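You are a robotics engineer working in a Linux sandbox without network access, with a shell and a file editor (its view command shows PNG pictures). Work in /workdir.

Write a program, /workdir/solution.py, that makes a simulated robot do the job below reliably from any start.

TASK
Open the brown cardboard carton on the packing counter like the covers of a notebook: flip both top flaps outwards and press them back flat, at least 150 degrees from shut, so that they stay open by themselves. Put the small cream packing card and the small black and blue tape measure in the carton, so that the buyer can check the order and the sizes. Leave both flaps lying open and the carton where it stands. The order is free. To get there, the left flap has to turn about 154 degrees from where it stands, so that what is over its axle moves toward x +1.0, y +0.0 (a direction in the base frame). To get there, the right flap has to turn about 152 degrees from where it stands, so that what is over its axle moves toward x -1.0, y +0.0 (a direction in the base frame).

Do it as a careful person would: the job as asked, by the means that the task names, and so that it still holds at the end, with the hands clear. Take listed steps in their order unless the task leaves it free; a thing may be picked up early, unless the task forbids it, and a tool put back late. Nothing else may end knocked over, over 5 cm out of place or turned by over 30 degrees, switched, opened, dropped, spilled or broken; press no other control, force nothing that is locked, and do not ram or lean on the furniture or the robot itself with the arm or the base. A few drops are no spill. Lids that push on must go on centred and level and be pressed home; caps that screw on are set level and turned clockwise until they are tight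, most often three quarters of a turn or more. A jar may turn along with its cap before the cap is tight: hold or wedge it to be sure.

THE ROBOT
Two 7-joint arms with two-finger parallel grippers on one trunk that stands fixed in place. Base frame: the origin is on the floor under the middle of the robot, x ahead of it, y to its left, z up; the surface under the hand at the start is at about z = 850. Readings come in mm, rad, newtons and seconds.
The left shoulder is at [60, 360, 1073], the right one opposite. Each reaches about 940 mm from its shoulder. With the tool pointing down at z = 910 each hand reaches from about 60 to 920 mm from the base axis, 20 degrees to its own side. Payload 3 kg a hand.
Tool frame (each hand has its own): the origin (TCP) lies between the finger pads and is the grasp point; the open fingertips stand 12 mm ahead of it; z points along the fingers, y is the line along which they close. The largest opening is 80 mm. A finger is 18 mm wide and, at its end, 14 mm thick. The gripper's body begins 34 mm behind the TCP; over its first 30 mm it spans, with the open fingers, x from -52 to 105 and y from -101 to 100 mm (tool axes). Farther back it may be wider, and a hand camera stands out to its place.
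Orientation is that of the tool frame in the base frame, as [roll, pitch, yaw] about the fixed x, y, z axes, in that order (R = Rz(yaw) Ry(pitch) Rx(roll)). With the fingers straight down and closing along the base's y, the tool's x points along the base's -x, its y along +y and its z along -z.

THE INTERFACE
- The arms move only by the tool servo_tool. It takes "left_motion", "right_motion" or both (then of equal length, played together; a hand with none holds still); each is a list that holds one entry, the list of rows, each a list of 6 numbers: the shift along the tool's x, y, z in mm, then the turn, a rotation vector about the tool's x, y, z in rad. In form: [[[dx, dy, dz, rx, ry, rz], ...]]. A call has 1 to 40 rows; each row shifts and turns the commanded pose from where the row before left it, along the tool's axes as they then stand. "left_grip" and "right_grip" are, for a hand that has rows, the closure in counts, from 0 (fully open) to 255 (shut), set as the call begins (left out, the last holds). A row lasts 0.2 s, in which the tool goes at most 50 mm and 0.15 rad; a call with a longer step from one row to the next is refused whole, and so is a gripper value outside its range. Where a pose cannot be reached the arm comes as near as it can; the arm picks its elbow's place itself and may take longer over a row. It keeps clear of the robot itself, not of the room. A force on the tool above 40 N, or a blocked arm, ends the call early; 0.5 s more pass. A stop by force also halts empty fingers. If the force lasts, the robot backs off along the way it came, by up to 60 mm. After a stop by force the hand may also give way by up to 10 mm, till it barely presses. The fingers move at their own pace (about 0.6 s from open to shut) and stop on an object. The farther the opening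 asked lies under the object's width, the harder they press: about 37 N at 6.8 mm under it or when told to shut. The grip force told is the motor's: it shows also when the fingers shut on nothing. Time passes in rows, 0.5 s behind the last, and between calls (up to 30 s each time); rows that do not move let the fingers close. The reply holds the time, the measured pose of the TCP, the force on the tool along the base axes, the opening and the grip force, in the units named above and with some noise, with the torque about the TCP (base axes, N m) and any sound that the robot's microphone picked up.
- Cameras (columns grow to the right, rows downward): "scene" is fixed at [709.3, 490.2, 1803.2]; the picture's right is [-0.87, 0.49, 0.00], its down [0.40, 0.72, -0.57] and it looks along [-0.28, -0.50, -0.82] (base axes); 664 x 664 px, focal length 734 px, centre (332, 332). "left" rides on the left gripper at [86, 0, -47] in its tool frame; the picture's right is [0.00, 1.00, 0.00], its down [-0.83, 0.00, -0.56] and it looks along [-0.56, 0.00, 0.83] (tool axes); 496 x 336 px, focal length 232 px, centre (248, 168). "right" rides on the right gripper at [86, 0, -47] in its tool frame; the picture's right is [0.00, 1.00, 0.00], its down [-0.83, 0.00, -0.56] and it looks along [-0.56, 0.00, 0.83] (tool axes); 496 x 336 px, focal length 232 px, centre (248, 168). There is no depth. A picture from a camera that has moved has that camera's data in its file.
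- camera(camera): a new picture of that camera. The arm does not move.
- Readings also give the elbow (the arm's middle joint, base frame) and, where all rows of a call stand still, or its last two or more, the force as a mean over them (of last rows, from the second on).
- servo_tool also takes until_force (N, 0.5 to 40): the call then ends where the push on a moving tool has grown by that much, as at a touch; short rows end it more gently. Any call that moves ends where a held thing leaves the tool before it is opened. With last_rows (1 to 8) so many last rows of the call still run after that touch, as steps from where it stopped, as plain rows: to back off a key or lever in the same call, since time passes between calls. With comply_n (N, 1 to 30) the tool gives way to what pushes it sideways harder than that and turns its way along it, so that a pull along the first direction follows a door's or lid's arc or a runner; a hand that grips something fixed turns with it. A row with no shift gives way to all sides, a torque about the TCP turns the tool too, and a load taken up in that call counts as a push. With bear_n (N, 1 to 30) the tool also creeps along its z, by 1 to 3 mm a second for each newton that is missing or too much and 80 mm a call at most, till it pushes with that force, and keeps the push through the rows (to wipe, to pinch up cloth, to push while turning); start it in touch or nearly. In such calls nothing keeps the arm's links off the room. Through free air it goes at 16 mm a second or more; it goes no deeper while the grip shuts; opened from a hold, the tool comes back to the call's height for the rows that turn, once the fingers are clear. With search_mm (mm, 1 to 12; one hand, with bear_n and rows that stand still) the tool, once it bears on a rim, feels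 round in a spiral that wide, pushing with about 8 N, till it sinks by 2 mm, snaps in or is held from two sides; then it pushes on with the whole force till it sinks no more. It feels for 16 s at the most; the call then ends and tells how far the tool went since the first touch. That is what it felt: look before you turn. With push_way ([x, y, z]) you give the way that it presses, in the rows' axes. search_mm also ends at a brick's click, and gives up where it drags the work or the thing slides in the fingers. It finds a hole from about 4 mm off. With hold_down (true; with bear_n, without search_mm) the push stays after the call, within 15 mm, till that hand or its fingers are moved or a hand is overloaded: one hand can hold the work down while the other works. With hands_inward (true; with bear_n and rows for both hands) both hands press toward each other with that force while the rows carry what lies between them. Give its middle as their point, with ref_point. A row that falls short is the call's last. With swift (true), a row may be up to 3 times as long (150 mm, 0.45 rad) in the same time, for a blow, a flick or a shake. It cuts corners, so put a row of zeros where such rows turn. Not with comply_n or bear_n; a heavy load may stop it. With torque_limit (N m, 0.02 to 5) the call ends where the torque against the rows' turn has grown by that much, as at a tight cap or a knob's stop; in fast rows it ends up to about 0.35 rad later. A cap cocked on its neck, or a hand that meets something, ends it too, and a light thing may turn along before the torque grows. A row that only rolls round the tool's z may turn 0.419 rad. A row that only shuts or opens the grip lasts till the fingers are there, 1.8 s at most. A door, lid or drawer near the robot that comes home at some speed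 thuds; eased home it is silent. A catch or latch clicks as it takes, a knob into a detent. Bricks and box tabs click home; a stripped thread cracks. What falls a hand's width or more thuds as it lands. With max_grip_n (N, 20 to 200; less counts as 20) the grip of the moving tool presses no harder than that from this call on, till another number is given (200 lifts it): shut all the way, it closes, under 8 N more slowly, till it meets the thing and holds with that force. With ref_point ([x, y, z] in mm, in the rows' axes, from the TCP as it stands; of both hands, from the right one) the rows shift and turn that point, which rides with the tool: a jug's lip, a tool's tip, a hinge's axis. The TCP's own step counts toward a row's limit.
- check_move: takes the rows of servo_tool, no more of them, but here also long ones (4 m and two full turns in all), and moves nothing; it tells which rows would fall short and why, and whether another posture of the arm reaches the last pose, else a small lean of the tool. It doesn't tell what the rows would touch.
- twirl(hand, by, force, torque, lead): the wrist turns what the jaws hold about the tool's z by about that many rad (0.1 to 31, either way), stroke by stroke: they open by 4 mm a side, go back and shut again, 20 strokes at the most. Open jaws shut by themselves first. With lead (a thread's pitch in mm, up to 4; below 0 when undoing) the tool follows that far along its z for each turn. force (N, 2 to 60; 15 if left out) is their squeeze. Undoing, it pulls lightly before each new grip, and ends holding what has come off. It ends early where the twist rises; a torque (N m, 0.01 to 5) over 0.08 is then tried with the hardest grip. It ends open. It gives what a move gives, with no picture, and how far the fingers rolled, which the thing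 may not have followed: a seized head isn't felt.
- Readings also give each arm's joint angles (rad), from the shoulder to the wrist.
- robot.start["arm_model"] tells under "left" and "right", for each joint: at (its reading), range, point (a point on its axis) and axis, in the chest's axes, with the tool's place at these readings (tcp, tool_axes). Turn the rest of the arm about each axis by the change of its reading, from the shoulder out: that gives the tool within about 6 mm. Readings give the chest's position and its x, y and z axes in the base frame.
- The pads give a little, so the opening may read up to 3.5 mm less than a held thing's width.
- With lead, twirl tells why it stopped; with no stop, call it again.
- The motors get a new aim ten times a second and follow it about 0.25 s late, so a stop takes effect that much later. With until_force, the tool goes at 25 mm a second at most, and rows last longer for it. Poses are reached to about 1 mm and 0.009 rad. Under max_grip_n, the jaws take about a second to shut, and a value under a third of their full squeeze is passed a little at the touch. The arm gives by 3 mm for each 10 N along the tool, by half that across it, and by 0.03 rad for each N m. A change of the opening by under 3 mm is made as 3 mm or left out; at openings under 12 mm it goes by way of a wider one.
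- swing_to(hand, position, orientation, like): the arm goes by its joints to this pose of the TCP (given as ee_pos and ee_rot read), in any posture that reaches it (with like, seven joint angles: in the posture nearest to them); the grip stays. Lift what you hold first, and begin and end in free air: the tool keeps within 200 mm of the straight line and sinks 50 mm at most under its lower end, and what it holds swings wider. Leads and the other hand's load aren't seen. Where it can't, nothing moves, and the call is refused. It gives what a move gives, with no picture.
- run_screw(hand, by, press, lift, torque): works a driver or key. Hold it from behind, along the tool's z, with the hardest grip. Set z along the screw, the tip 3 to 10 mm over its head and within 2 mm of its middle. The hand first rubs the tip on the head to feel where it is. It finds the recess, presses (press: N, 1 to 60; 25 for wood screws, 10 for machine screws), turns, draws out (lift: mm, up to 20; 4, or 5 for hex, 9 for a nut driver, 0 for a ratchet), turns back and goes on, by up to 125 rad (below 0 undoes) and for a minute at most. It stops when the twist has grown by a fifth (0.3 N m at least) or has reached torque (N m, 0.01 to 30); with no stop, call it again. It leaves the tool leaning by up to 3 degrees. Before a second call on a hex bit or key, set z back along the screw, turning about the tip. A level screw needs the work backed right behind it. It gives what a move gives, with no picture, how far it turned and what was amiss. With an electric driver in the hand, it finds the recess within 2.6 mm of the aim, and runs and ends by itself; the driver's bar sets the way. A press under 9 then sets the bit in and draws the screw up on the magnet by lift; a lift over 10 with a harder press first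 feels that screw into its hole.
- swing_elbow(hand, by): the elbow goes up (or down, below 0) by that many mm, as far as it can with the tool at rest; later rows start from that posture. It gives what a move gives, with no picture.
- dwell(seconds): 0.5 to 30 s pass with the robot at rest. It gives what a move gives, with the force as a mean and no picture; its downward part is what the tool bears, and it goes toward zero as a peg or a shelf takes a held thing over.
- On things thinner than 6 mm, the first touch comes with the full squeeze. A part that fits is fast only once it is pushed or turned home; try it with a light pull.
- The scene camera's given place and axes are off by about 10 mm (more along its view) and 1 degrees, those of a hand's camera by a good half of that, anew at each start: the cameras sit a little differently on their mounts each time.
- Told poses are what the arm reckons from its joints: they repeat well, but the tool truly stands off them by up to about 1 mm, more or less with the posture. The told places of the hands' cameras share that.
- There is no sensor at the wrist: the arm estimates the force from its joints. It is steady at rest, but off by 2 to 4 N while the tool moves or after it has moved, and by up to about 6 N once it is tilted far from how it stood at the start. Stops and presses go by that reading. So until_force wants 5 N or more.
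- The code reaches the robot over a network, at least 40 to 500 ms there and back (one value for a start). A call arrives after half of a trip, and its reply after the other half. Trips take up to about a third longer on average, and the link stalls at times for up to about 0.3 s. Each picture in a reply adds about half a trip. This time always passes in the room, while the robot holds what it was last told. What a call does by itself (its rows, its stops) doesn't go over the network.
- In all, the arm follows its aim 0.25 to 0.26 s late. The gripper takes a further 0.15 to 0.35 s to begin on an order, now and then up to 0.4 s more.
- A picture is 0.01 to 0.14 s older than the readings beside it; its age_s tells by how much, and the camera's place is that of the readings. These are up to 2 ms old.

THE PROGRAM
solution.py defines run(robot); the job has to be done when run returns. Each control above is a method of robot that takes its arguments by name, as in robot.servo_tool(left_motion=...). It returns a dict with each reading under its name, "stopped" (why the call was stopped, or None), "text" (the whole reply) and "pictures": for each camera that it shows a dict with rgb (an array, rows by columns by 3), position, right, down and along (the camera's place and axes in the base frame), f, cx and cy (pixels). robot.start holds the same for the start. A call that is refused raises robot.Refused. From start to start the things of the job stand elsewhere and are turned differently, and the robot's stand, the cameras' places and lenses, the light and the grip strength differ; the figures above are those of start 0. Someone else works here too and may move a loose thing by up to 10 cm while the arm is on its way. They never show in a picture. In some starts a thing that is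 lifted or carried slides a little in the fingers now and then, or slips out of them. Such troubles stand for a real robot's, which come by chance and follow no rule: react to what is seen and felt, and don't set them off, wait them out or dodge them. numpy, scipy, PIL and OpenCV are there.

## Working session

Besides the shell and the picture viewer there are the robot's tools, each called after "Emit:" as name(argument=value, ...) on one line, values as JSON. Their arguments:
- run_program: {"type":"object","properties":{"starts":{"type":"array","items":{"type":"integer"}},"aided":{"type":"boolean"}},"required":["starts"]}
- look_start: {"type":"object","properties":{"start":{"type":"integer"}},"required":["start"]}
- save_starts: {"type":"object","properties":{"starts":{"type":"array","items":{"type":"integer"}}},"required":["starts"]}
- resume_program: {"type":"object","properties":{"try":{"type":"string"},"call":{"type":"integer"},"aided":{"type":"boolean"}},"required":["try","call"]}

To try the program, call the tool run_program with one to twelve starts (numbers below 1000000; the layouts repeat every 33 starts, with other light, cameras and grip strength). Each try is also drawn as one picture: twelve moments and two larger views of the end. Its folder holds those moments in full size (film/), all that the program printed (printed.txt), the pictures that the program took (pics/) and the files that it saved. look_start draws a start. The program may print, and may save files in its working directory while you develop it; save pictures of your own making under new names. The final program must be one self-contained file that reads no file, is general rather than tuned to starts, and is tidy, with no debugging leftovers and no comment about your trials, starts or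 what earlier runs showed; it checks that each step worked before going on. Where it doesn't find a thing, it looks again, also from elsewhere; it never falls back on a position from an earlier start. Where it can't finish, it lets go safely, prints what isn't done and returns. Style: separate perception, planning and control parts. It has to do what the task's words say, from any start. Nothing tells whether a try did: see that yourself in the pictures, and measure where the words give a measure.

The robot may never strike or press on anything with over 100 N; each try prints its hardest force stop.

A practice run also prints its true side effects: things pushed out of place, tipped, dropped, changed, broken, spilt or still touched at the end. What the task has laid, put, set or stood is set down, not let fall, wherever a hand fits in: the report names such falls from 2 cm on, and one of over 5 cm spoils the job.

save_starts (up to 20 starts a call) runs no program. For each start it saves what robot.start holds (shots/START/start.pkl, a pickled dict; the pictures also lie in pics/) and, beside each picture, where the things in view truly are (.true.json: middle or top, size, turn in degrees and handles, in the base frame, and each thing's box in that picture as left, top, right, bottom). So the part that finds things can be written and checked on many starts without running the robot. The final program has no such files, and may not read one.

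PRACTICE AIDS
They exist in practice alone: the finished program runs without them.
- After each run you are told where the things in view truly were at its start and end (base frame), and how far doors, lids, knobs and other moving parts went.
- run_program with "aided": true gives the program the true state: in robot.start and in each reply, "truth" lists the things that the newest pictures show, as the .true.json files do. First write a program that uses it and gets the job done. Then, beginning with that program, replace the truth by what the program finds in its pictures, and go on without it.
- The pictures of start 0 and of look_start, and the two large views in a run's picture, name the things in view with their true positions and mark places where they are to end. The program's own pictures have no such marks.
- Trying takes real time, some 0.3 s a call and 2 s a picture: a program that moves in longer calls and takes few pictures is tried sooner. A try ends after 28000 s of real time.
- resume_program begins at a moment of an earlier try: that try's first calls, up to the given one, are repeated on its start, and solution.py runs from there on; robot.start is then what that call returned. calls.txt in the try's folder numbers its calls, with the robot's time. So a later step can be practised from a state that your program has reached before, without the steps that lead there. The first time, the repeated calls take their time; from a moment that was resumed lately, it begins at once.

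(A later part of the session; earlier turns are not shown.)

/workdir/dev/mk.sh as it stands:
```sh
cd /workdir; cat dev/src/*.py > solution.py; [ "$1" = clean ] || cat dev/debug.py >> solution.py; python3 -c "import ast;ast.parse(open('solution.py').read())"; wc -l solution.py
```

```bash
cd /workdir; cat dev/src/30_control.py dev/src/40_job.py
```

```text
# ======================================================================================
# Control
# ======================================================================================

FAST, SLOW, GENTLE = 40.0, 15.0, 5.0    # mm a row
GUARD = 12.0                            # N; a push that ends a move near things


def rows_along(path, step, angle):
    poses = path[:1] + in_steps(path, step, angle)
    return [[float(value) for value in (*a.local(b.position), *a.turn_to(b))] for a, b in zip(poses, poses[1:])]


def grip_counts(opening):
    return int(round(255 * (1 - opening / WIDE)))


class Arms:
    """The two arms and their cameras."""

    def __init__(self, robot):
        self.robot, self.state = robot, robot.start
        self.lenses = {hand: Lens() for hand in HANDS}
        chest = np.array(robot.start["chest position"])
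        self.shoulders = {hand: chest + robot.start["arm_model"][hand]["point"][0] for hand in HANDS}

    def pose(self, hand):
        return Pose(np.array(self.state[hand + "_ee_pos"], float),
                    Rotation.from_euler("xyz", self.state[hand + "_ee_rot"]).as_matrix())

    def opening(self, hand):
        return float(self.state[hand + "_gripper_width"])

    def wound_up(self, hand):
        """Whether the shoulder's joints have turned against each other, which takes the first one near its end."""
        return abs(self.state[hand + "_joint angles"][2]) > 0.6

    def view(self, hand, reply):
        return View(reply["pictures"][hand], hand, self.opening(hand), self.lenses[hand])

    def look(self, hand):
        return self.view(hand, self.robot.camera(camera=hand))

    def can_follow(self, hand, path):
        rows = rows_along([self.pose(hand)] + path, 1000.0, 2.0)
        try:
            return "would fall short" not in self.robot.check_move(**{hand + "_motion": [rows]})["text"]
        except self.robot.Refused:
            return False

    def servo(self, **arguments):
        """One call of the servo; gives why it was stopped, or None."""
        try:
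            self.state = self.robot.servo_tool(**arguments)
        except self.robot.Refused as refusal:
            raise Setback(f"a move was refused: {refusal}") from refusal
        if "left the tool" in (self.state["stopped"] or ""):
            raise Lost("it has slipped out of the fingers")
        return self.state["stopped"]

    def feel(self, hand, path, step, opening=None, **options):
        """Follow a path as far as the tool gets; gives why it was stopped, or None."""
        rows = rows_along([self.pose(hand)] + path, step, 0.13)
        if opening is not None:
            options[hand + "_grip"] = grip_counts(opening)
        for first in range(0, len(rows), 40):
            stopped = self.servo(**{hand + "_motion": [rows[first:first + 40]]}, **options)
            if stopped:
                return stopped
        return None

    def move(self, hand, path, step=FAST, opening=None, **options):
        stopped = self.feel(hand, path, step, opening, **options)
        if stopped or self.pose(hand).distance(path[-1]) > 15:
            raise Setback(stopped or f"the {hand} hand fell short")

    def retrace(self, hand, path):
        """Go back along a path, if the hand has stopped somewhere on it."""
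        poses = path[:1] + in_steps(path, 8.0, 0.13)
        distances = [pose.distance(self.pose(hand)) for pose in poses]
        if min(distances) < 25:
            self.feel(hand, poses[np.argmin(distances)::-1], 10.0)

    def move_both(self, goals):
        """Take both hands, with shut fingers, straight to poses in free air, as near as they get."""
        rows = {hand: rows_along([self.pose(hand), goal], FAST, 0.13)[:40] for hand, goal in goals.items()}
        count = max(len(part) for part in rows.values())
        self.servo(**{hand + "_motion": [part + [[0.0] * 6] * (count - len(part))] for hand, part in rows.items()},
                   **{hand + "_grip": grip_counts(SHUT) for hand in goals})

    def swing(self, hand, goal):
        """Go by the joints, into a posture like the one at the start, but with the last joint amid its range."""
        model, orientation = self.robot.start["arm_model"][hand], Rotation.from_matrix(goal.axes).as_euler("xyz")
        like = [float(angle) for angle in (*model["at"][:-1], np.mean(model["range"][-1]))]
        try:
            self.state = self.robot.swing_to(hand=hand, position=goal.position.tolist(),
                                             orientation=orientation.tolist(), like=like)
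        except self.robot.Refused as refusal:
            raise Setback(f"a swing was refused: {refusal}") from refusal

    def grip(self, hand, opening):
        self.servo(**{hand + "_motion": [[[0.0] * 6] * 3], hand + "_grip": grip_counts(opening)})

    def drag(self, hand, start, path, force):
        """From `start`, just above a surface: press down on it, and keep pressing along a path."""
        push = {"bear_n": force, "push_way": (-UP @ start.axes).tolist()}
        stopped = self.servo(**{hand + "_motion": [[[0.0] * 6] * 6]}, **push)
        sunk = (self.pose(hand).position - start.position) * UP
        if stopped or abs(sunk[2]) > 12:
            raise Setback(stopped or "the fingers did not bear on the card")
        self.move(hand, [pose.shifted(sunk) for pose in path], 8.0, **push)

    def set_down(self, hand, goal):
        """Lower what the hand holds till it touches, which is expected at `goal`, a little below."""
        for _ in range(4):
            before = self.pose(hand).position[2]
            self.feel(hand, [goal.shifted(-6 * UP)], 2.0, until_force=6)
            height = self.pose(hand).position[2]
            if height < goal.position[2] + 2 or height > before - 1.5:
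                return


# ======================================================================================
# The job
# ======================================================================================

TRIES, TURNS = 4, 3     # a step gets so many tries before the other steps have their turn, and so many turns
SEARCHES = 12           # rounds of pictures, in all, for things that have got out of sight
STOW = "stow the tape measure in an end of the carton"


class Job:
    def __init__(self, robot):
        self.arms, self.scene, self.tries = Arms(robot), None, Counter()
        self.doubted = []           # places where a look from close by has missed a thing
        self.chosen, self.failed = [], []   # the plans of this try, and those of each try that ended in a setback
        self.tape_set_down = False

    def do(self):
        self.survey()
        while steps := [step for step in self.steps_left() if self.tries[step[0]] < TURNS * TRIES]:
            name, action = min(steps, key=lambda step: self.tries[step[0]] // TRIES)
            self.tries[name] += 1
            self.chosen = []
            try:
                action()
            except Setback as setback:
                print(f"{name}: {setback}")
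                self.failed.append(self.chosen)
            self.stand_back()
            self.take_stock()
            if "carton" in self.scene.unseen:
                raise Setback("the carton is not in sight")

    def steps_left(self):
        """What is still to do, in the order to do it: names and actions."""
        scene, carton = self.scene, self.scene.carton
        tape_out = not (scene.stowed("tape") or scene.packed("tape") and self.tape_set_down)
        sides = [side for side in (1, -1) if carton.angle(side) < FLAP_OPEN]
        first = [side for side in sides if carton.angle(side) > deg(30)]
        if sides and not first:
            first = list(flaps_before_tape(scene, sides)) if tape_out and scene.known("tape") else sides[:1]
        steps = [(f"open the {'far' if side > 0 else 'near'} flap", partial(self.open_flap, side))
                 for side in first + [side for side in sides if side not in first]]
        if tape_out:
            steps.insert(len(first), ("put the tape measure in", self.put_tape))
        elif scene.tape.level == SHIRTS and not sides and self.tries[STOW] < TRIES:
            steps.append((STOW, partial(self.put_tape, to_stow=True)))
        if bottle_hinders(scene):
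            steps.insert(0, ("stand the bottle aside", self.shift_bottle))
        if not scene.packed("card"):
            on_flap = scene.known("card") and scene.card.level == SHIRTS
            steps.append(("wipe the card in", self.wipe_card) if on_flap else ("put the card in", self.put_card))
        return steps

    # ---- Looking

    def views_from(self, stations):
        views = []
        for goals in stations:
            with suppress(Setback):
                self.arms.move_both(goals)
            views += [self.arms.look(hand) for hand in goals]
        return views

    def survey(self):
        views = [self.arms.view(hand, self.arms.state) for hand in HANDS] + self.views_from([first_poses()])
        for number in range(3):
            patches = brown_patches(views)
            middle = np.mean([self.arms.pose(hand).position for hand in HANDS], axis=0) + 150 * AHEAD
            views = views[:4] + self.views_from(survey_poses(*(patches[0] if patches else middle)[:2], number))
            self.arms.lenses = calibrate(views)
            counter, carton = find_counter(views), find_carton(views)
            if counter and carton:
                scene = self.scene = Scene(*counter, carton, self.arms.shoulders, {"tape", "card", "bottle"})
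                self.recognise(views, sorted(scene.unseen))
                self.search()
                scene.unseen.discard("bottle")
                scene.clutter = columns_under(foreign(find_clutter(views, *counter), scene))
                scene.marks = foreign(find_marks([view.without(carton.hulls()) for view in views], *counter), scene)
                scene.bottle_goal = bottle_goal(scene)
                return
        raise Setback("the carton and the counter were not found")

    def recognise(self, views, names):
        scene = self.scene
        for name in names:
            if not scene.stowed(name) and (thing := FINDERS[name](views, scene, getattr(scene, name))):
                setattr(scene, name, thing)
                scene.unseen.discard(name)

    def search(self):
        """Look from other places, as long as a thing is unseen."""
        scene = self.scene
        for _ in range(3):
            if scene.unseen and self.tries["search"] < SEARCHES:
                self.tries["search"] += 1
                names, number = [name for name in FINDERS if name in scene.unseen], self.tries["search"] % 3
                guesses = [thing.middle for name in names if (thing := getattr(scene, name))]
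                stations = [spot_pose(guess, scene.carton.y, number) for guess in guesses]
                self.recognise(self.views_from(stations + survey_poses(scene.carton.x, scene.carton.y, number)), names)

    def take_stock(self):
        self.scene.unseen.add("carton")
        self.recognise([self.arms.look(hand) for hand in HANDS], FINDERS)
        self.search()

    def see(self, hand, name, tolerance=np.inf):
        """What this hand's camera shows of a thing, which has to be within a tolerance of its known place.

        From close by it may be hidden. So where it is missed, but then seen again from afar, that holds.
        """
        known = getattr(self.scene, name)
        seen = FINDERS[name]([self.arms.look(hand)], self.scene, known)
        if seen and np.linalg.norm(seen.middle - known.middle) < tolerance:
            return seen
        if any(np.linalg.norm(place - known.middle) < SAME_PLACE for place in self.doubted):
            return known
        self.doubted.append(known.middle)
        self.scene.unseen.add(name)
        raise Setback(f"the {name} is not where it was")

    # ---- Getting about

    def choose(self, plans, load=None):
        """The best of these plans that the arm can follow, and the way to its start."""
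        arms = self.arms
        for plan in ranked(self.scene, plans, {hand: arms.pose(hand) for hand in HANDS}, self.failed)[:30]:
            opening = plan.opening if load is None else arms.opening(plan.hand)
            for route in routes(self.scene, arms.pose(plan.hand), plan.start, opening, load):
                if arms.can_follow(plan.hand, route + plan.path[1:]):
                    self.chosen.append(plan)
                    return plan, route
        raise Setback("there is no room for the hand, or no arm reaches")

    def approach(self, name, plans):
        """Go to the start of the best plan and look from there, till what is seen leaves the plan as it is."""
        if name in self.scene.unseen:
            raise Setback(f"the {name} is not in sight")
        plan, route = self.choose(plans())
        for _ in range(4):
            hand = plan.hand
            self.arms.move(hand, route, opening=plan.opening)
            setattr(self.scene, name, self.see(hand, name))
            plan, route = self.choose(plan for plan in plans() if plan.hand == hand)
            if self.arms.pose(hand).distance(plan.start) < 25:
                break
        self.arms.move(hand, route, SLOW, plan.opening)
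        return plan

    def carry(self, plans, load):
        """Take a load to above the best of these places that the arm does get to; gives that plan."""
        plans = list(plans)
        for _ in range(3):
            place, route = self.choose(plans, load)
            try:
                self.arms.move(place.hand, route, 30.0)
                return place
            except Lost:
                raise
            except Setback as setback:
                print(f"carry: {setback}")
                plans = [plan for plan in plans if plan.start.distance(place.start) > 60]
        raise Setback("no place in the carton was reached")

    def make_way(self, hand, point):
        aside = way_made(hand, self.arms.pose(hand), point)
        if self.arms.pose(hand).distance(aside) > 40:
            self.arms.feel(hand, [aside], FAST)

    def stand_back(self):
        """Take both hands up and aside, to where they watch the carton."""
        for hand, goal in watch_poses(self.scene.carton.x, self.scene.carton.y).items():
            for _ in range(3):
                try:
                    if self.arms.pose(hand).distance(goal) > 40:
                        self.withdraw(hand, goal)
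                    elif self.arms.wound_up(hand):
                        self.arms.swing(hand, goal)
                except Setback as setback:
                    print(f"stand back: {setback}")
            if self.arms.opening(hand) > 5:
                self.arms.grip(hand, SHUT)

    def withdraw(self, hand, goal):
        """Back out from among the things, and go to a pose; by the joints, if the arm can follow no way there."""
        arms, pose = self.arms, self.arms.pose(hand)
        if pose.position[2] < HINGE + 60:
            clear = pose.shifted(-20 * pose.axes[:, 2])
            arms.feel(hand, [clear, clear.shifted(60 * UP)], SLOW)
        for route in routes(self.scene, arms.pose(hand), goal, arms.opening(hand)):
            if arms.can_follow(hand, route):
                arms.move(hand, route)
                return
        arms.feel(hand, [aloft(arms.pose(hand), arms.shoulders[hand])], FAST)
        if arms.pose(hand).position[2] > HINGE + 80:
            arms.swing(hand, goal)

    @contextmanager
    def gripping(self, pick, load):
        """Shut the fingers; if what follows goes wrong, set their load down where it was taken from."""
        arms, hand, origin = self.arms, pick.hand, self.arms.pose(pick.hand)
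        try:
            arms.grip(hand, SHUT)
            yield
        except Lost:
            raise
        except Setback:
            if arms.pose(hand).distance(origin) > 6:
                here, above = arms.pose(hand), origin.shifted(2 * SLIDE * UP)
                ways = routes(self.scene, here, above, arms.opening(hand), load)
                arms.move(hand, next(ways, arch(here, above, HINGE + 150, False)), 30.0)
                arms.move(hand, [origin.shifted(SLIDE * UP)], SLOW)
                arms.set_down(hand, origin)
            arms.grip(hand, pick.opening)
            raise

    # ---- The steps

    def shift_bottle(self):
        plan = self.approach("bottle", partial(bottle_moves, self.scene))
        arms, hand = self.arms, plan.hand
        _, grasp, over, (down,), away = plan.legs
        arms.move(hand, grasp, SLOW, until_force=GUARD)
        self.see(hand, "bottle", SAME_PLACE)
        self.scene.guess("bottle", plan.goal)
        try:
            arms.grip(hand, SHUT)
            if arms.opening(hand) < CAP_RADIUS:
                raise Lost("the bottle is not in the fingers")
            arms.move(hand, over, 3.0)
            arms.set_down(hand, down)
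        finally:
            arms.grip(hand, WIDE)
        arms.move(hand, away, SLOW)
        self.recognise([arms.look(hand)], ["bottle"])

    def open_flap(self, side):
        try:
            plan = self.approach("carton", partial(flap_plans, self.scene, side))
        except Setback:
            self.tape_set_down = False      # if it waits on the shirts, it may be in the way there
            raise
        _, near, dip, hook, swing, flat, away = plan.legs
        arms, hand = self.arms, plan.hand
        arms.move(hand, near)
        arms.move(hand, dip, GENTLE, until_force=GUARD)
        arms.move(hand, hook, GENTLE)
        arms.move(hand, swing, 18.0)
        arms.move(hand, flat, GENTLE)
        self.scene.guess("carton", self.scene.carton.with_angle(side, FLAP_FLAT))
        arms.move(hand, away)

    def put_tape(self, to_stow=False):
        scene, arms = self.scene, self.arms
        if max(scene.carton.angle(-1), scene.carton.angle(1)) < deg(120):
            raise Setback("the carton is shut")
        pick = self.approach("tape", partial(tape_picks, scene, to_stow))
        hand, grasp = pick.hand, pick.legs[1][0]
        self.make_way(OTHER[hand], grasp.position)
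        arms.move(hand, [grasp], SLOW, until_force=GUARD)
        self.see(hand, "tape", SAME_PLACE)
        scene.unseen.add("tape")
        places = [*tape_slots(scene, pick, end_costs(scene)), *tape_rests(scene, pick, corner_costs(scene))]
        load = grasp.local(np.concatenate([scene.tape.hull(), scene.tape.hull() - SLIDE * UP]))
        with self.gripping(pick, load):
            self.check_tape(hand)
            lift, _ = self.choose(tape_lifts(scene, pick, load), load)
            arms.move(hand, lift.path, SLOW)
            place = self.carry(places, load)
            _, lower, (down,), away = place.legs
            scene.guess("tape", place.goal)
            arms.move(hand, lower, GENTLE, until_force=GUARD)
            self.check_tape(hand)
            arms.set_down(hand, down)
            self.check_tape(hand)
        arms.grip(hand, pick.opening)
        self.tape_set_down = True
        arms.move(hand, away, SLOW)
        self.recognise([arms.look(hand)], ["tape"])

    def check_tape(self, hand):
        if self.arms.opening(hand) < TAPE_THICKNESS - 10:
            raise Lost("the tape measure is not in the fingers")

    def put_card(self):
        scene, arms = self.scene, self.arms
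        if min(scene.carton.angle(-1), scene.carton.angle(1)) < deg(120):
            raise Setback("the carton is not open")
        pick = self.slide_card()
        hand, (start, under, lift, _) = pick.hand, pick.legs
        try:
            place = self.scoop_card(pick)
        except Setback:
            arms.retrace(hand, start + under + lift)    # a finger that rose under the card would flip it off the edge
            raise
        scene.guess("card", place.goal)
        arms.grip(hand, AJAR)
        arms.move(hand, place.legs[2], SLOW)
        self.recognise([arms.look(hand)], ["card"])

    def scoop_card(self, pick):
        """Take the card off the counter's edge and lower it into the carton; gives the plan that led there."""
        scene, arms = self.scene, self.arms
        hand, (card, skew) = pick.hand, pick.goal
        _, under, lift, away = pick.legs
        scene.guess("card", card)
        arms.move(hand, under, 8.0, until_force=GUARD)
        arms.move(hand, lift, GENTLE)
        with self.gripping(pick, scooped_card(skew)):
            arms.move(hand, away[:1], SLOW)
            if card_near([arms.look(hand)], scene, card):
                raise Setback("the card still lies on the counter")
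            arms.move(hand, away[1:], 25.0)
            for _ in range(3):
                held = self.inspect_card(hand, skew)
                place = self.carry(card_places(scene, hand, held, np.sign(skew)), held)
                if not arms.feel(hand, place.legs[1], SLOW, until_force=GUARD):
                    break
                arms.move(hand, place.legs[0], SLOW)
        return place

    def inspect_card(self, hand, skew):
        """Show the card, which may have slid in the fingers, to the other hand; gives its corners in the tool frame."""
        arms, other, scooped = self.arms, OTHER[hand], scooped_card(skew)
        self.carry(card_shows(self.scene, hand, skew), scooped)
        view, = self.views_from([{other: watch_pose_on(other, self.scene.carton, arms.pose(hand).position)}])
        held = find_held_card(view, arms.pose(hand))
        return scooped if held is None else held

    def wipe_card(self):
        wipe = self.approach("card", partial(card_wipes, self.scene))
        arms, hand = self.arms, wipe.hand
        _, (touch,), slide, away = wipe.legs
        arms.move(hand, [touch.shifted(15 * UP)], 25.0)
        arms.move(hand, [touch], GENTLE)
        self.scene.guess("card", wipe.goal)
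        arms.drag(hand, touch, slide, 6.0)
        arms.move(hand, away, 25.0)

    def slide_card(self):
        """Slide the card till it overhangs the counter's edge; gives the plan to scoop it up, begun."""
        scene, arms = self.scene, self.arms
        if not scene.known("card"):
            raise Setback("the card is not in sight")
        station, _ = self.choose(card_stations(scene))
        hand, goal = station.hand, station.goal[0]
        for _ in range(8):
            card = scene.card
            if -3 < card.x - goal.x < 4 and abs(card.y - goal.y) < 10 and abs(card.yaw) < deg(5):
                if hand != station.hand:
                    self.stand_back()
                pick, route = self.choose(card_scoops(scene, card, [station.hand]))
                arms.move(pick.hand, route, opening=WIDE)
                self.see(pick.hand, "card", SAME_PLACE)
                return pick
            stroke = self.approach("card", partial(card_strokes, scene, goal))
            hand, (_, (touch,), slide, away) = stroke.hand, stroke.legs
            arms.move(hand, [touch.shifted(15 * UP)], 25.0)
            arms.move(hand, [touch], GENTLE)
            self.see(hand, "card", SAME_PLACE)
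            scene.guess("card", stroke.goal)
            arms.drag(hand, touch, slide, 7.0)
            arms.move(hand, [slide[-1].shifted(6 * UP)] + away, 25.0)
            self.recognise([arms.look(hand)], ["card"])
            if not scene.known("card"):
                break
        raise Setback("the card did not come to the edge")


def run(robot):
    job = Job(robot)
    try:
        job.do()
    except Setback as setback:
        print(f"Stopped: {setback}")
    left = [name for name, _ in job.steps_left()] if job.scene else ["all of the job"]
    print("Not done: " + ", ".join(left) if left else "Done.")
```

```bash
cd /workdir; sh dev/mk.sh; grep -c "_topple" solution.py; cp -r dev/src dev/old/src_087; cat dev/src/20_plan.py
```

```text
2164 solution.py
0
# ======================================================================================
# Planning
# ======================================================================================

WRIST_REACH = (200.0, 715.0)    # how near to its shoulder, and how far from it, an arm takes its wrist
WRIST_BEHIND, WRIST_ASIDE = 210.0, 88.0     # of the TCP and of the tool's axis
UPPER_ARM, FOREARM = 327.0, 393.0
FOREARM_KINK = deg(12)          # between the forearm's axis and the line from the elbow to the wrist
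EASY_TWIST = deg(135)           # of the last joint, from the middle of its range; beyond it, the arm winds up to help
HOPELESS = 3000.0               # the price of a step for which there is no plan
HOOK_LEAN, FLAT_LEAN = deg(20), deg(45)     # of the fingers, as they hook a flap and as they press it flat
SWING_LEANS = deg([45, 34, 25])             # as they swing it; the lesser ones spare the arm's reach
BOTTLE_SHIFT = 44.0             # at the most, so that it still stands in its place
SLIDE = 35.0                    # how far the tape measure may slide down in the fingers, and still be held
SLOT_GAP = 5.0                  # under it, where it is expected to touch down in an end of the carton
ON_THE_SHIRTS = 200.0           # the cost of putting it where it sticks out, and has to be taken up again
ON_ITS_SIDE = 280.0             # the further cost of leaving it lying, as it fits in an end only upright
EDGE_MARGIN = 120.0             # how far from the counter's edge it stays on the counter, should it slip out
OVERHANG = 31.0                 # of the card, over the counter's edge
NEAR_EDGE = 55.0                # from that edge to the middle of a card that is still safe to turn
SCOOP_SKEWS = deg([30, 40, 43, 46, -30, -40, -43, -46])
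SCOOP_REACH = 222.0             # the least for a wrist that is skewed to the right: the forearm nears the arm's foot
SCOOP_TILT = deg(35)
SCOOP_DEPTH, HELD_DEPTH = 12.0, 8.0     # of the TCP beyond the card's edge: aimed at, and once it is gripped
SCOOP_OFFSET = 26.0             # of the TCP from the card's middle, toward the wrist
STAND_PLACE, STAND_GAP = 155.0, 2.0     # of the card as it is let go: along the carton, and over its floor
STAND_TILT = deg(85)
WIPE_BEYOND = 8.0               # how far within a flap's hinge a card that lies on it is drawn


class Plan(NamedTuple):
    """Legs of poses for one hand. The first leg is the one pose where it waits, clear of everything."""
    hand: str
    legs: list
    opening: float
    cost: float
    room: float
    goal: object = None

    @property
    def start(self):
        return self.legs[0][0]

    @property
    def path(self):
        return [pose for leg in self.legs for pose in leg]


def leaning(way, lean):
    """Tool axes with the camera toward `way` and the fingers pointing down and, by `lean`, that way too."""
    return frame(way * np.sin(lean) - UP * np.cos(lean), way)


def tool_pose(point, axes, tool_point):
    """The pose that puts this point of the tool at that point of the room."""
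    return Pose(point - axes @ np.array(tool_point, float), axes)


def camera_pose(position, target, yaw):
    """The pose from which the hand's camera looks at a spot of the counter, the picture's top toward `yaw`."""
    position = np.array(position, float)
    along = unit(at_height(target, TOP) - position)
    return tool_pose(position, frame(along, np.cross(-heading(yaw), along)) @ CAMERA_AXES.T, CAMERA_PLACE)


def watch_poses(x, y):
    """Where the hands wait, out of each other's way, and see a carton that stands at x, y."""
    return {hand: camera_pose((min(x - 130, 480), y + side * 370, 1340), (x + 30, y + side * 60), deg(180 - side * 55))
            for hand, side in zip(HANDS, (1, -1))}


def watch_pose_on(hand, carton, point):
    """The pose that turns a waiting hand's camera to a point over the carton."""
    eye = watch_poses(carton.x, carton.y)[hand].placed(CAMERA_PLACE)
    target = eye + (point - eye) * (eye[2] - TOP) / (eye[2] - point[2])
    return camera_pose(eye, target, deg(125 if hand == "left" else 235))


def way_made(hand, pose, point):
    """The pose of a waiting hand, moved to its own side till the other arm has room to rise at a point."""
    outward = LEFT if hand == "left" else -LEFT
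    return pose.shifted(np.clip(300 - (pose.position - point) @ outward, 0, 220) * outward)


def first_poses():
    return {"left": camera_pose((400, 170, 1340), (600, 140), np.pi),
            "right": camera_pose((400, -360, 1330), (560, -290), np.pi)}


def survey_poses(x, y, number):
    """Pairs of poses that show the whole counter round a carton at x, y; each number gives other ones."""
    shift = number * np.array([-20.0, 45.0 * (-1) ** number, -10.0])
    table = (((530, 110, 120, 150, 155), (530, -430, 40, -370, 210)),
             ((540, 380, 120, 260, 205), (540, -150, 110, -170, 165)),
             ((380, 330, 60, 260, 175), (380, -170, 60, -120, 195)))
    return [{hand: camera_pose(np.array([place_x, y + place_y, 1325]) + shift, (x + aim_x, y + aim_y), deg(yaw))
             for hand, (place_x, place_y, aim_x, aim_y, yaw) in zip(HANDS, row)} for row in table] + [watch_poses(x, y)]


def spot_pose(spot, middle_y, number):
    """A pose for the hand on its side that shows a spot amid the picture; each number gives another one."""
    place = np.array([np.clip(spot[0], 400, 520), spot[1], 1290]) + 80 * heading(number * deg(120))
    return {"left" if spot[1] > middle_y else "right": camera_pose(place, spot, np.pi)}


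def hand_boxes(opening):
    """The hand as boxes in its tool frame, each as its low and its high corner: the body, and the fingers."""
    body = [((-20, -100, -70), (20, 100, -34)), ((-25, -101, -118), (25, 101, -70)), ((-32, -60, -118), (32, 60, -65)),
            ((-54, -17, -89), (-20, 17, -53)), ((20, -10, -90), (76, 10, -62)), ((76, -15, -85), (113, 15, -45)),
            ((-78, 12, -168), (-12, 78, -102)), ((-45, -45, -160), (45, 45, -100)), ((-55, -55, -310), (55, 55, -160))]
    finger = np.array([((-9, 0, -6), (9, 15, TIP)), ((-9, 3, -14), (9, 21, -6)), ((-11, 8, -34), (11, 26, -14))])
    finger = finger + [0, opening / 2, 0]
    return np.array(body, float), np.concatenate([finger, np.sort(finger * [1, -1, 1], axis=1)])


@cache
def hand_corners(opening):
    return np.array([list(itertools.product(*box.T)) for box in np.concatenate(hand_boxes(opening))])


def obstacles(scene, carton=True, tape=True, bottle=True):
    parts = [scene.clutter]
    if bottle and scene.bottle:
        parts.append(scene.bottle.points())
    if carton:
        parts.append(scene.carton.points())
    if tape and scene.known("tape"):
        parts.append(scene.tape.hull())
    return np.concatenate(parts)


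def clearance(scene, points, path, opening, load=None):
    """The least distance along a path, up to 40 mm, of the hand and its load from the points and the furniture."""
    body, fingers = hand_boxes(opening)
    boxes = np.concatenate([body, fingers] + ([[(load.min(0), load.max(0))]] if load is not None else []))
    corners = np.concatenate([list(itertools.product(*box.T)) for box in body])
    least = 40.0
    for pose in path[:1] + in_steps(path, 25.0, 0.2):
        local = pose.local(points)
        local = local[np.all((local > boxes[:, 0].min(0) - least) & (local < boxes[:, 1].max(0) + least), axis=1)]
        gaps = np.maximum(boxes[:, :1] - local, local - boxes[:, 1:])
        distances = np.linalg.norm(np.maximum(gaps, 0), axis=2) + np.minimum(gaps.max(2), 0)
        x, _, z = (pose.position + corners @ pose.axes.T).T
        counter = np.maximum(scene.edge - x, z - TOP)
        handles = np.maximum(scene.edge - HANDLE_DEPTH - x, z - HANDLE_TOP)
        least = min(distances.min(initial=least), counter.min(), handles.min(), scene.wall - x.max())
        if least < 0:
            break
    return least


def arch(start, goal, least_height, long_way):
    """The way from one pose to another that crosses at this height at least, turning the short or the long way."""
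    begin, end = (at_height(pose.position, max(pose.position[2], least_height)) for pose in (start, goal))
    twist = start.turn_to(goal)
    roll = -np.sign(twist[2]) * 2 * np.pi * long_way * UP
    return [Pose(begin + part * (end - begin), start.axes @ turn(part * twist) @ turn(part * roll))
            for part in np.linspace(0, 1, 5)] + [goal]


def routes(scene, start, goal, opening, load=None):
    """Ways to a pose that clear whatever lies between: for each way of turning, the roomiest and the lowest."""
    if start.distance(goal) < 40:
        yield [goal]
        return
    room = partial(clearance, scene, obstacles(scene), opening=opening, load=load)
    at_start, at_goal = (min(25.0, room([pose]) - 2) for pose in (start, goal))
    for long_way in (False, True):
        ways, merits = [], []
        for rise in (0, 40, 90, 150, 220, 300):
            route = arch(start, goal, min(start.position[2], goal.position[2]) + rise, long_way)
            up, across, down = (min(room(part), 25.0) for part in ([start, route[0]], route[:-1], route[-2:]))
            if up >= min(at_start, 4) and across >= min(at_start, at_goal) and down >= at_goal:
                ways.append(route)
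                merits.append(up + across - rise / 30)
                if across == 25:
                    break
        if ways:
            yield from (ways[index] for index in sorted({0, np.argmax(merits)}, reverse=True))


def aloft(pose, shoulder):
    """The pose raised above all things, and drawn in if it is far from the shoulder."""
    rise, outward = max(0, 1200 - pose.position[2]), at_height(pose.position - shoulder, 0)
    return pose.shifted(rise * UP - np.clip(np.linalg.norm(outward) - 450, 0, rise) * unit(outward))


def wrist_distance(pose, shoulder):
    x, y, z = pose.local(shoulder)
    return np.hypot(z + WRIST_BEHIND, np.hypot(x, y) - WRIST_ASIDE)


def twist_strain(pose, shoulder):
    """Grows with the last joint's twist, for an arm with its elbow up. The two arms are mirror images."""
    x, _, z = pose.axes.T
    forearm = hub = pose.position - WRIST_BEHIND * z - shoulder
    for _ in range(2):
        wrist = hub - WRIST_ASIDE * frame(z, forearm)[:, 0]
        span = np.linalg.norm(wrist)
        bend = np.arccos(min(1, (span ** 2 + FOREARM ** 2 - UPPER_ARM ** 2) / (2 * span * FOREARM))) + FOREARM_KINK
        forearm = frame(wrist, -UP) @ [np.sin(bend), 0, np.cos(bend)]
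    middle = frame(z, forearm) @ unit(np.array([-1, -np.sign(shoulder[1]), 0]))
    twist = np.arccos(np.clip(x @ middle, -1, 1))
    return twist + 12 * max(0, twist - EASY_TWIST)


def price(scene, plan):
    """A plan's own cost, raised for an arm near the end of its reach and for little room."""
    if plan.room <= 0:
        return np.inf
    reach = [wrist_distance(pose, scene.shoulders[plan.hand]) for pose in plan.path]
    beyond = max(WRIST_REACH[0] - min(reach), max(reach) - WRIST_REACH[1])
    strain = 1.5 * max(0, beyond + 40) + 20 * max(0, beyond)
    return plan.cost + strain + 3 * max(0, 20 - plan.room) + 30 * max(0, 6 - plan.room)


def best_price(scene, plans):
    return min([HOPELESS] + [price(scene, plan) for plan in plans])


def ranked(scene, plans, hands_at, failed):
    """The plans that leave room for the hand, the most promising first; one that a failed try has used is less so."""
    def rank(plan):
        failures = sum(any(plan.hand == other.hand and plan.start.distance(other.start) < 12 for other in used)
                       for used in failed)
        return price(scene, plan) + 0.05 * hands_at[plan.hand].distance(plan.start) + 40 * failures

    return sorted((plan for plan in plans if plan.room > 0), key=rank)


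def bottle_goal(scene):
    """A place close by where the bottle is out of the flaps' way, or as nearly so as can be; None if it may stay."""
    bottle, points = scene.bottle, obstacles(scene, carton=False, bottle=False)

    def cost(place):
        gap = scene.carton.sweep_gap(place.middle) - BOTTLE_RADIUS
        room = np.linalg.norm((points - place.middle)[:, :2], axis=1).min(initial=scene.wall - place.x) - BOTTLE_RADIUS
        shift = np.linalg.norm(place.middle - bottle.middle)
        return shift + 3 * max(0, 10 - gap) + 6 * max(0, -gap) + 3 * max(0, 8 - room)

    if not bottle or scene.carton.sweep_gap(bottle.middle) > BOTTLE_RADIUS:
        return None
    return min((Bottle(*(bottle.middle + shift * heading(yaw))[:2])
                for shift in np.linspace(12, BOTTLE_SHIFT, 12) for yaw in deg(np.arange(0, 360, 10))), key=cost)


def bottle_hinders(scene):
    """Whether the bottle has yet to go to its goal, for a flap that is still to be opened."""
    if not scene.bottle_goal:
        return False
    across, _ = scene.carton.local(scene.bottle.middle)
    astray = np.linalg.norm(scene.bottle.middle - scene.bottle_goal.middle)
    return astray > SAME_PLACE and scene.carton.angle(across) < FLAP_OPEN


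def bottle_moves(scene):
    """Take the bottle by its cap from the front, lift it just clear of the counter, and stand it at its goal."""
    bottle, goal, points = scene.bottle, scene.bottle_goal, obstacles(scene, bottle=False)
    for hand, swing, lean in itertools.product(HANDS, deg([0, 25, -25]), deg([60, 45, 75])):
        way = heading(yaw_between(AHEAD, bottle.middle - scene.shoulders[hand]) + swing)
        grasp = Pose(bottle.middle, leaning(way, lean))
        down, back = grasp.shifted(goal.middle - bottle.middle), -70 * grasp.axes[:, 2]
        over = [grasp.shifted(7 * UP), down.shifted(7 * UP)]
        legs = [[grasp.shifted(back)], [grasp], over, [down], [down.shifted(back)]]
        room = clearance(scene, points, [pose for leg in legs for pose in leg], WIDE)
        yield Plan(hand, legs, WIDE, 40 * abs(swing) + 40 * abs(lean - deg(55)), room, goal)


def flap_legs(carton, side, offset, swing_lean):
    """Wait above a flap's free edge, dip beside it, hook under it, swing it over, press it flat, and leave.

    The poses are those of the shut fingertips' leading edge, out from the hinge and up. Once the flap
    is hooked, that edge keeps to the flap's own circle till the flap is steep enough to slide on it.
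    """
    way, angle = side * carton.across, max(carton.angle(side), deg(1))

    def pose(out, up, lean):
        point = carton.point(side * HALF_WIDTH, offset, HINGE + up) + out * way
        return tool_pose(point, leaning(way, lean), (FINGER_HALF_WIDTH, 0, TIP))

    def polar(radius, bearing):
        return np.array([-radius * np.cos(bearing), radius * np.sin(bearing)])

    if angle < deg(30):
        out, underside = polar(FLAP_WIDTH, angle) - [0, BOARD / 2]
        heel = 2 * FINGER_HALF_WIDTH * np.sin(HOOK_LEAN)
        beside_flap = carton.angle(-side) < deg(30)
        up = max(underside - 8, BOARD / 2 + heel) if beside_flap else SHIRTS - HINGE + heel
        dip, hook = (out - 9, up), (out + (underside - up) * np.tan(HOOK_LEAN) + 3, up)
    else:
< truncated lines 293-347 >
...ck.opening, load)
        yield Plan(pick.hand, [[lifted], way], pick.opening, risk(way[0]) + np.abs(shift) @ [0.3, 0.5, 1], room)


def end_costs(scene):
    """The ends of the open carton that the tape measure may take, and what each adds to the card's cost."""
    if min(scene.carton.angle(-1), scene.carton.angle(1)) < FLAP_OPEN:
        return {}
    if scene.packed("card"):
        return dict.fromkeys(scene.free_ends("card"), 0.0)
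    places = list(card_places(scene, "right", scooped_card(SCOOP_SKEWS[1]), 1))
    return {end: best_price(scene, (plan for plan in places if end * scene.carton.local(plan.goal.middle)[1] < 0))
            - best_price(scene, places) for end in (-1, 1)}


def tape_on_shirts(carton, side, end, quarter, upright):
    depth = (TAPE_THICKNESS if upright else TAPE_HEIGHT, TAPE_LENGTH)[quarter % 2]
    x, y, _ = carton.point(side * 56, end * (SHIRTS_HALF_LENGTH - 18 - depth / 2), 0)
    return Tape(x, y, carton.yaw + quarter * np.pi / 2, SHIRTS, upright)


def corner_costs(scene):
    """The open corners of the carton, and what the tape measure adds to the other steps' cost if it rests there."""
    carton, costs = scene.carton, {}
    for side, end in itertools.product((-1, 1), (-1, 1)):
        if carton.angle(side) > deg(120):
            after = replace(scene, tape=tape_on_shirts(carton, side, end, 1, True), unseen=set())
            on_card = scene.packed("card") and scene.card.gaps(after.tape.hull()).min() < 10
            flap = best_price(after, flap_plans(after, -side)) if carton.angle(-side) < FLAP_OPEN else 0
            costs[side, end] = ON_THE_SHIRTS + 200 * on_card + flap
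    return costs


def tape_slots(scene, pick, ends):
    """Stand the tape measure on the carton's floor, between the shirts and an end wall.

    The fingers fit in there only if they hold it by its ends. It passes the rim at a distance, and the shirts too.
    """
    carton, tape, grasp = scene.carton, scene.tape, pick.legs[1][0]
    if not tape.upright or pick.opening < WIDE:
        return
    points = np.concatenate([obstacles(scene, tape=False), carton.shirts()])
    for (end, extra), half in itertools.product(ends.items(), (0, 1)):
        x, y, _ = carton.point(0, end * END_PLACE, 0)
        goal = replace(tape, x=x, y=y, yaw=carton.yaw + half * np.pi, level=FLOOR)
        down, inward = grasp.carried(tape, goal).shifted(SLOT_GAP * UP), -end * carton.along
        above, rim, shirts = (down.shifted((z - FLOOR - SLOT_GAP) * UP + shift * inward)
                              for z, shift in ((RIM + SLIDE + 20, 5), (RIM - 3, 5), (SHIRTS - 3, 0)))
        legs = [[above], [rim, shirts, down.shifted(SLIDE * UP)], [down], [above]]
        cost = extra + 0.1 * grasp.distance(down) + 15 * twist_strain(down, scene.shoulders[pick.hand])
        yield Plan(pick.hand, legs, WIDE, cost, clearance(scene, points, [above, down], WIDE), goal)


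def tape_rests(scene, pick, corners):
    """Put the tape measure on the shirts, in a corner of the carton: upright, if the hand can turn it so.

    If it has to lie, then with its round top inward, where there is room for the hand that will stand it up.
    """
    carton, tape, points, grasp = scene.carton, scene.tape, obstacles(scene, tape=False), pick.legs[1][0]
    for (side, end), quarter, upright in itertools.product(corners, range(4), {True, tape.upright}):
        goal = tape_on_shirts(carton, side, end, quarter, upright)
        down = grasp.carried(tape, goal)
        if down.placed(hand_corners(pick.opening))[..., 2].min() > SHIRTS + 3:
            near = down.shifted(SLIDE * UP)
            legs = [[near.shifted(35 * UP)], [near], [down], [down.shifted(-70 * down.axes[:, 2])]]
            cost = corners[side, end] + (not upright) * ON_ITS_SIDE + 100 * end * goal.axes[:, 1] @ carton.along
            cost += 0.2 * grasp.distance(down) + 15 * twist_strain(down, scene.shoulders[pick.hand])
            room = clearance(scene, points, [legs[0][0], down], pick.opening)
            yield Plan(pick.hand, legs, pick.opening, cost, room, goal)


def tape_picks(scene, to_stow=False):
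    """The grasps, each dearer by what it then costs its hand to put the tape measure in.

    On its way to be stowed in an end, it goes back on the shirts only to be stood up.
    """
    ends, corners = end_costs(scene), {} if to_stow and scene.tape.upright else corner_costs(scene)
    for grasp in tape_grasps(scene):
        if price(scene, grasp) < HOPELESS:
            extra = best_price(scene, tape_slots(scene, grasp, ends))
            if extra > ON_THE_SHIRTS:
                rests = (rest for rest in tape_rests(scene, grasp, corners) if rest.goal.upright or not to_stow)
                extra = min(extra, best_price(scene, rests))
            if extra < HOPELESS:
                yield grasp._replace(cost=grasp.cost + extra)


def flaps_before_tape(scene, sides):
    """Which of these flaps to open before the tape measure is taken, and in what order.

    An open flap may cover it on the counter; in the carton it may be in the way of opening the other.
    """
    def total(order):
        state, cost = scene, 0.0
        for side in order:
            cost += best_price(state, flap_plans(state, side))
            state = replace(state, carton=state.carton.with_angle(side, FLAP_FLAT))
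            gap = np.linalg.norm((patch(state.carton.flap(side)) - scene.tape.middle)[:, :2], axis=1).min()
            cost += max(0, 180 - gap)
        return cost + best_price(state, tape_picks(state))

    orders = [order for count in range(len(sides) // 2, 3) for order in itertools.permutations(sides, count)]
    return min(orders, key=total)


def card_track(scene, goal):
    """The places through which to slide the card to its goal, and the room that it has on that way."""
    card, points = scene.card, np.concatenate([obstacles(scene), scene.marks])
    points = points[(points[:, 2] < TOP + 40) & (card.gaps(points) > 4) & (card.gaps(points) < 400)]

    def room(track):
        return min(replace(b, x=x, y=y).gaps(points).min(initial=30.0) for a, b in zip([card] + track, track)
                   for x, y in np.linspace((a.x, a.y), (b.x, b.y), 12)[1:])

    halfway = (card.x + goal.x) / 2
    tracks = [[goal], [replace(goal, x=card.x), goal], [replace(goal, x=halfway, y=card.y), goal]]
    return max(((track, room(track)) for track in tracks), key=lambda way: min(way[1], 12))


def card_strokes(scene, goal):
    """Press on the card with both fingertips of the hand on that side, and draw it toward its goal.

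    It goes over the edge only if it lies square, under fingers that are wide apart on its far part.
    The other holds are for getting it out of a tight place.
    """
    card, points, hand = scene.card, obstacles(scene), "left" if goal.y > 0 else "right"
    goal = replace(goal, yaw=card.yaw + np.clip(goal.yaw - card.yaw, -deg(45), deg(45)))
    near_edge = replace(goal, x=max(goal.x, scene.edge + NEAR_EDGE))
    kinds = [(WIDE, goal if abs(card.yaw) < deg(12) else near_edge, [(24, 0, 0, 0), (10, 0, 0, 28)])]
    if np.linalg.norm(card.middle - near_edge.middle) > 30 and card.x > scene.edge + NEAR_EDGE - 10:
        kinds.append((26.0, near_edge, [(0, aside, twist, 140 + 30 * abs(twist))
                                        for aside in (0, 30, -30) for twist in deg(np.arange(-135, 136, 45))]))
    for opening, end, holds in kinds:
        track, _ = card_track(scene, end)
        for (back, aside, twist, cost), lean in itertools.product(holds, deg([30, 15, 0, -15])):
            spot = card.middle + back * heading(card.yaw) + aside * heading(card.yaw + np.pi / 2) + 4 * UP
            lowest = (-np.sign(lean) * FINGER_HALF_WIDTH, 0, TIP)
            touch = tool_pose(spot, leaning(-heading(card.yaw + twist), lean), lowest)
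            slide = [touch.carried(card, place) for place in track]
            legs = [[touch.shifted(100 * UP)], [touch], slide, [slide[-1].shifted(100 * UP)]]
            room = clearance(scene, points, [legs[0][0], touch] + slide, opening)
            yield Plan(hand, legs, opening, cost + 60 * abs(lean - deg(30)), room, end)


def card_grip(yaw, tilt, skew, facing):
    """Tool axes for a card that slopes down by `tilt` toward `yaw`.

    Within its plane, the fingers point `skew` to the left of that; the camera is on their left (`facing` 1) or right.
    """
    level = frame(heading(yaw + skew), heading(yaw + skew + facing * np.pi / 2))
    return turn(tilt * heading(yaw + np.pi / 2)) @ level


def card_scoops(scene, card, hands=HANDS):
    """Bring the lower finger under the card's overhang, lift it a little, and (once gripped) take it over the counter.

    The hand comes from the side, as there is no room for it between the counter and the shoulder.
    """
    points, inward, along = obstacles(scene), heading(card.yaw), heading(card.yaw + np.pi / 2)
    slope = turn(SCOOP_TILT * along) @ inward
    for skew, (rise, far) in itertools.product(SCOOP_SKEWS, ((90, 100), (150, 70))):
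        aside = -np.sign(skew) * along
        rim = card.middle - CARD_WIDTH / 2 * inward + SCOOP_OFFSET * aside
        touch = Pose(rim + WIDE / 2 * np.cross(slope, along) + SCOOP_DEPTH * slope,
                     card_grip(card.yaw, SCOOP_TILT, skew, np.sign(skew)))
        under, back = touch.shifted(-7 * UP), 15 * aside - 34 * inward
        legs = [[under.shifted(back + 70 * UP + 15 * aside)], [under.shifted(back), under], [touch.shifted(14 * UP)],
                [touch.shifted(z * UP + x * inward) for z, x in ((30, 6), (rise - 20, 30), (rise, far))]]
        held = legs[2] + legs[3] + [legs[3][-1].shifted(100 * UP)]
        room = min(clearance(scene, points, legs[0] + legs[1] + legs[2], WIDE),
                   clearance(scene, points, held, SHUT, scooped_card(skew)))
        for hand in hands:
            shoulder = scene.shoulders[hand]
            cramp = max(0, SCOOP_REACH - min(wrist_distance(pose, shoulder) for pose in legs[1] + legs[2]))
            cost = 300 * (card.y * shoulder[1] < 0) + (skew < 0) * (20 + 20 * cramp) + 0.3 * rise
            yield Plan(hand, legs, WIDE, cost, room, (card, skew))


def slide_cost(scene, goal):
    """The cost of little room on the way to a goal: for the card, and for the hand in its first and last stroke."""
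    _, room = card_track(scene, goal)
    if room < -15 or not any(stroke.room > 0 for stroke in card_strokes(scene, goal)):
        return HOPELESS
    nearly_there = replace(scene, card=replace(goal, x=scene.edge + NEAR_EDGE))
    last_stroke = min(best_price(nearly_there, card_strokes(nearly_there, goal)), HOPELESS / 4)
    return 3 * max(0, 15 - room) + 30 * max(0, 3 - room) + last_stroke


def card_stations(scene):
    """Places along the counter's edge to which the card can be slid, and from which it can be scooped up."""
    for shift in np.arange(-216, 217, 18):
        goal = Card(scene.edge + CARD_WIDTH / 2 - OVERHANG, scene.card.y + shift, 0.0, TOP)
        already_there = shift == 0 and scene.card.x < scene.edge + CARD_WIDTH / 2
        cost = -60 if already_there else 0.2 * abs(shift) + slide_cost(scene, goal)
        for plan in card_scoops(scene, goal) if cost < HOPELESS else ():
            yield plan._replace(cost=plan.cost + cost)


def scooped_card(skew):
    """Where the card's corners are in the tool frame, once it is scooped up."""
    middle = (CARD_WIDTH / 2 - HELD_DEPTH) * AHEAD + np.sign(skew) * SCOOP_OFFSET * LEFT
    return rectangle(middle, CARD_WIDTH / 2 * AHEAD, CARD_LENGTH / 2 * LEFT) @ card_grip(0.0, 0.0, skew, np.sign(skew))


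def card_shows(scene, hand, skew):
    """Hold the card over the carton, its face toward the other hand's camera."""
    spot = scene.carton.point(-30, 0, 1060)
    for shift, swing in itertools.product((0, 50), deg([0, 20, -20])):
        position = spot - shift * unit(at_height(spot - scene.shoulders[hand], 0))
        yaw = yaw_between(AHEAD, position - scene.shoulders[hand]) + np.sign(skew) * swing
        pose = Pose(position, card_grip(yaw, SCOOP_TILT, skew, np.sign(skew)))
        room = clearance(scene, obstacles(scene), [pose], SHUT, scooped_card(skew))
        yield Plan(hand, [[pose]], SHUT, 0.2 * shift + 40 * abs(swing), room)


def card_places(scene, hand, held, facing):
    """Stand the held card on the carton's floor, between the shirts and an end wall, and leave it leaning on that wall.

    On the soft shirts, an edge of it would dig in or spring away.
    """
    carton = scene.carton
    points = np.concatenate([obstacles(scene), carton.shirts()])
    for end, inward, across in itertools.product(scene.free_ends("tape"), (True, False), (0, -30, 30)):
        yaw = carton.yaw + end * (-1 if inward else 1) * np.pi / 2
        spot = carton.point(across, end * STAND_PLACE, 0)
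        for skew in deg(np.arange(-60, 61, 4)):
            axes = card_grip(yaw, STAND_TILT, skew, facing)
            corners = held @ axes.T
            middle = corners.mean(0)
            height = middle[2] - corners[:, 2].min()
            place = spot - (middle @ carton.across) * carton.across
            down = Pose(at_height(place, FLOOR + STAND_GAP - corners[:, 2].min()), axes)
            if down.position[2] < SHIRTS or height > CARD_LENGTH / 2 + 4:
                continue
            legs = [[down.shifted(110 * UP)], [down], [down.shifted(100 * UP)]]
            room = clearance(scene, points, [legs[0][0], down], SHUT)
            cost = 2 * height + 15 * max(0, height - 49) + 60 * (not inward) + 0.3 * abs(across)
            cost += 20 * twist_strain(down, scene.shoulders[hand])
            yield Plan(hand, legs, AJAR, cost, room, Card(*spot[:2], carton.yaw + np.pi / 2, FLOOR))


def card_wipes(scene):
    """Press on the outermost part of a card that lies on a flap, and draw it over the hinge onto the shirts."""
    carton, card = scene.carton, scene.card
    side, face = np.sign(carton.local(card.middle)[0]), patch(card.hull(), 2.0)
    outs = side * carton.local(face)[:, 0] - HALF_WIDTH
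    spot, inward = face[outs > outs.max() - 14].mean(0), -side * carton.across
    hinge = spot + max(0, side * carton.local(spot)[0] - HALF_WIDTH) * inward
    shift = (outs.max() + WIPE_BEYOND) * inward
    goal = replace(card, x=card.x + shift[0], y=card.y + shift[1])
    spots = (carton.draped(spot) + 4 * UP, at_height(hinge, HINGE + 5), at_height(spot + shift, HINGE + 2))
    points = obstacles(scene, carton=False)
    for way, lean in itertools.product((inward, -inward), deg([15, 30, 45])):
        track = [tool_pose(point, leaning(way, lean), (-FINGER_HALF_WIDTH, 0, TIP)) for point in spots]
        legs = [[track[0].shifted(100 * UP)], track[:1], track[1:], [track[-1].shifted(100 * UP)]]
        room = clearance(scene, points, [legs[0][0]] + track, SHUT)
        cost = 60 * abs(lean - deg(15 if way is inward else 35))
        for hand in HANDS:
            yield Plan(hand, legs, SHUT, cost + 30 * twist_strain(track[0], scene.shoulders[hand]), room, goal)
```

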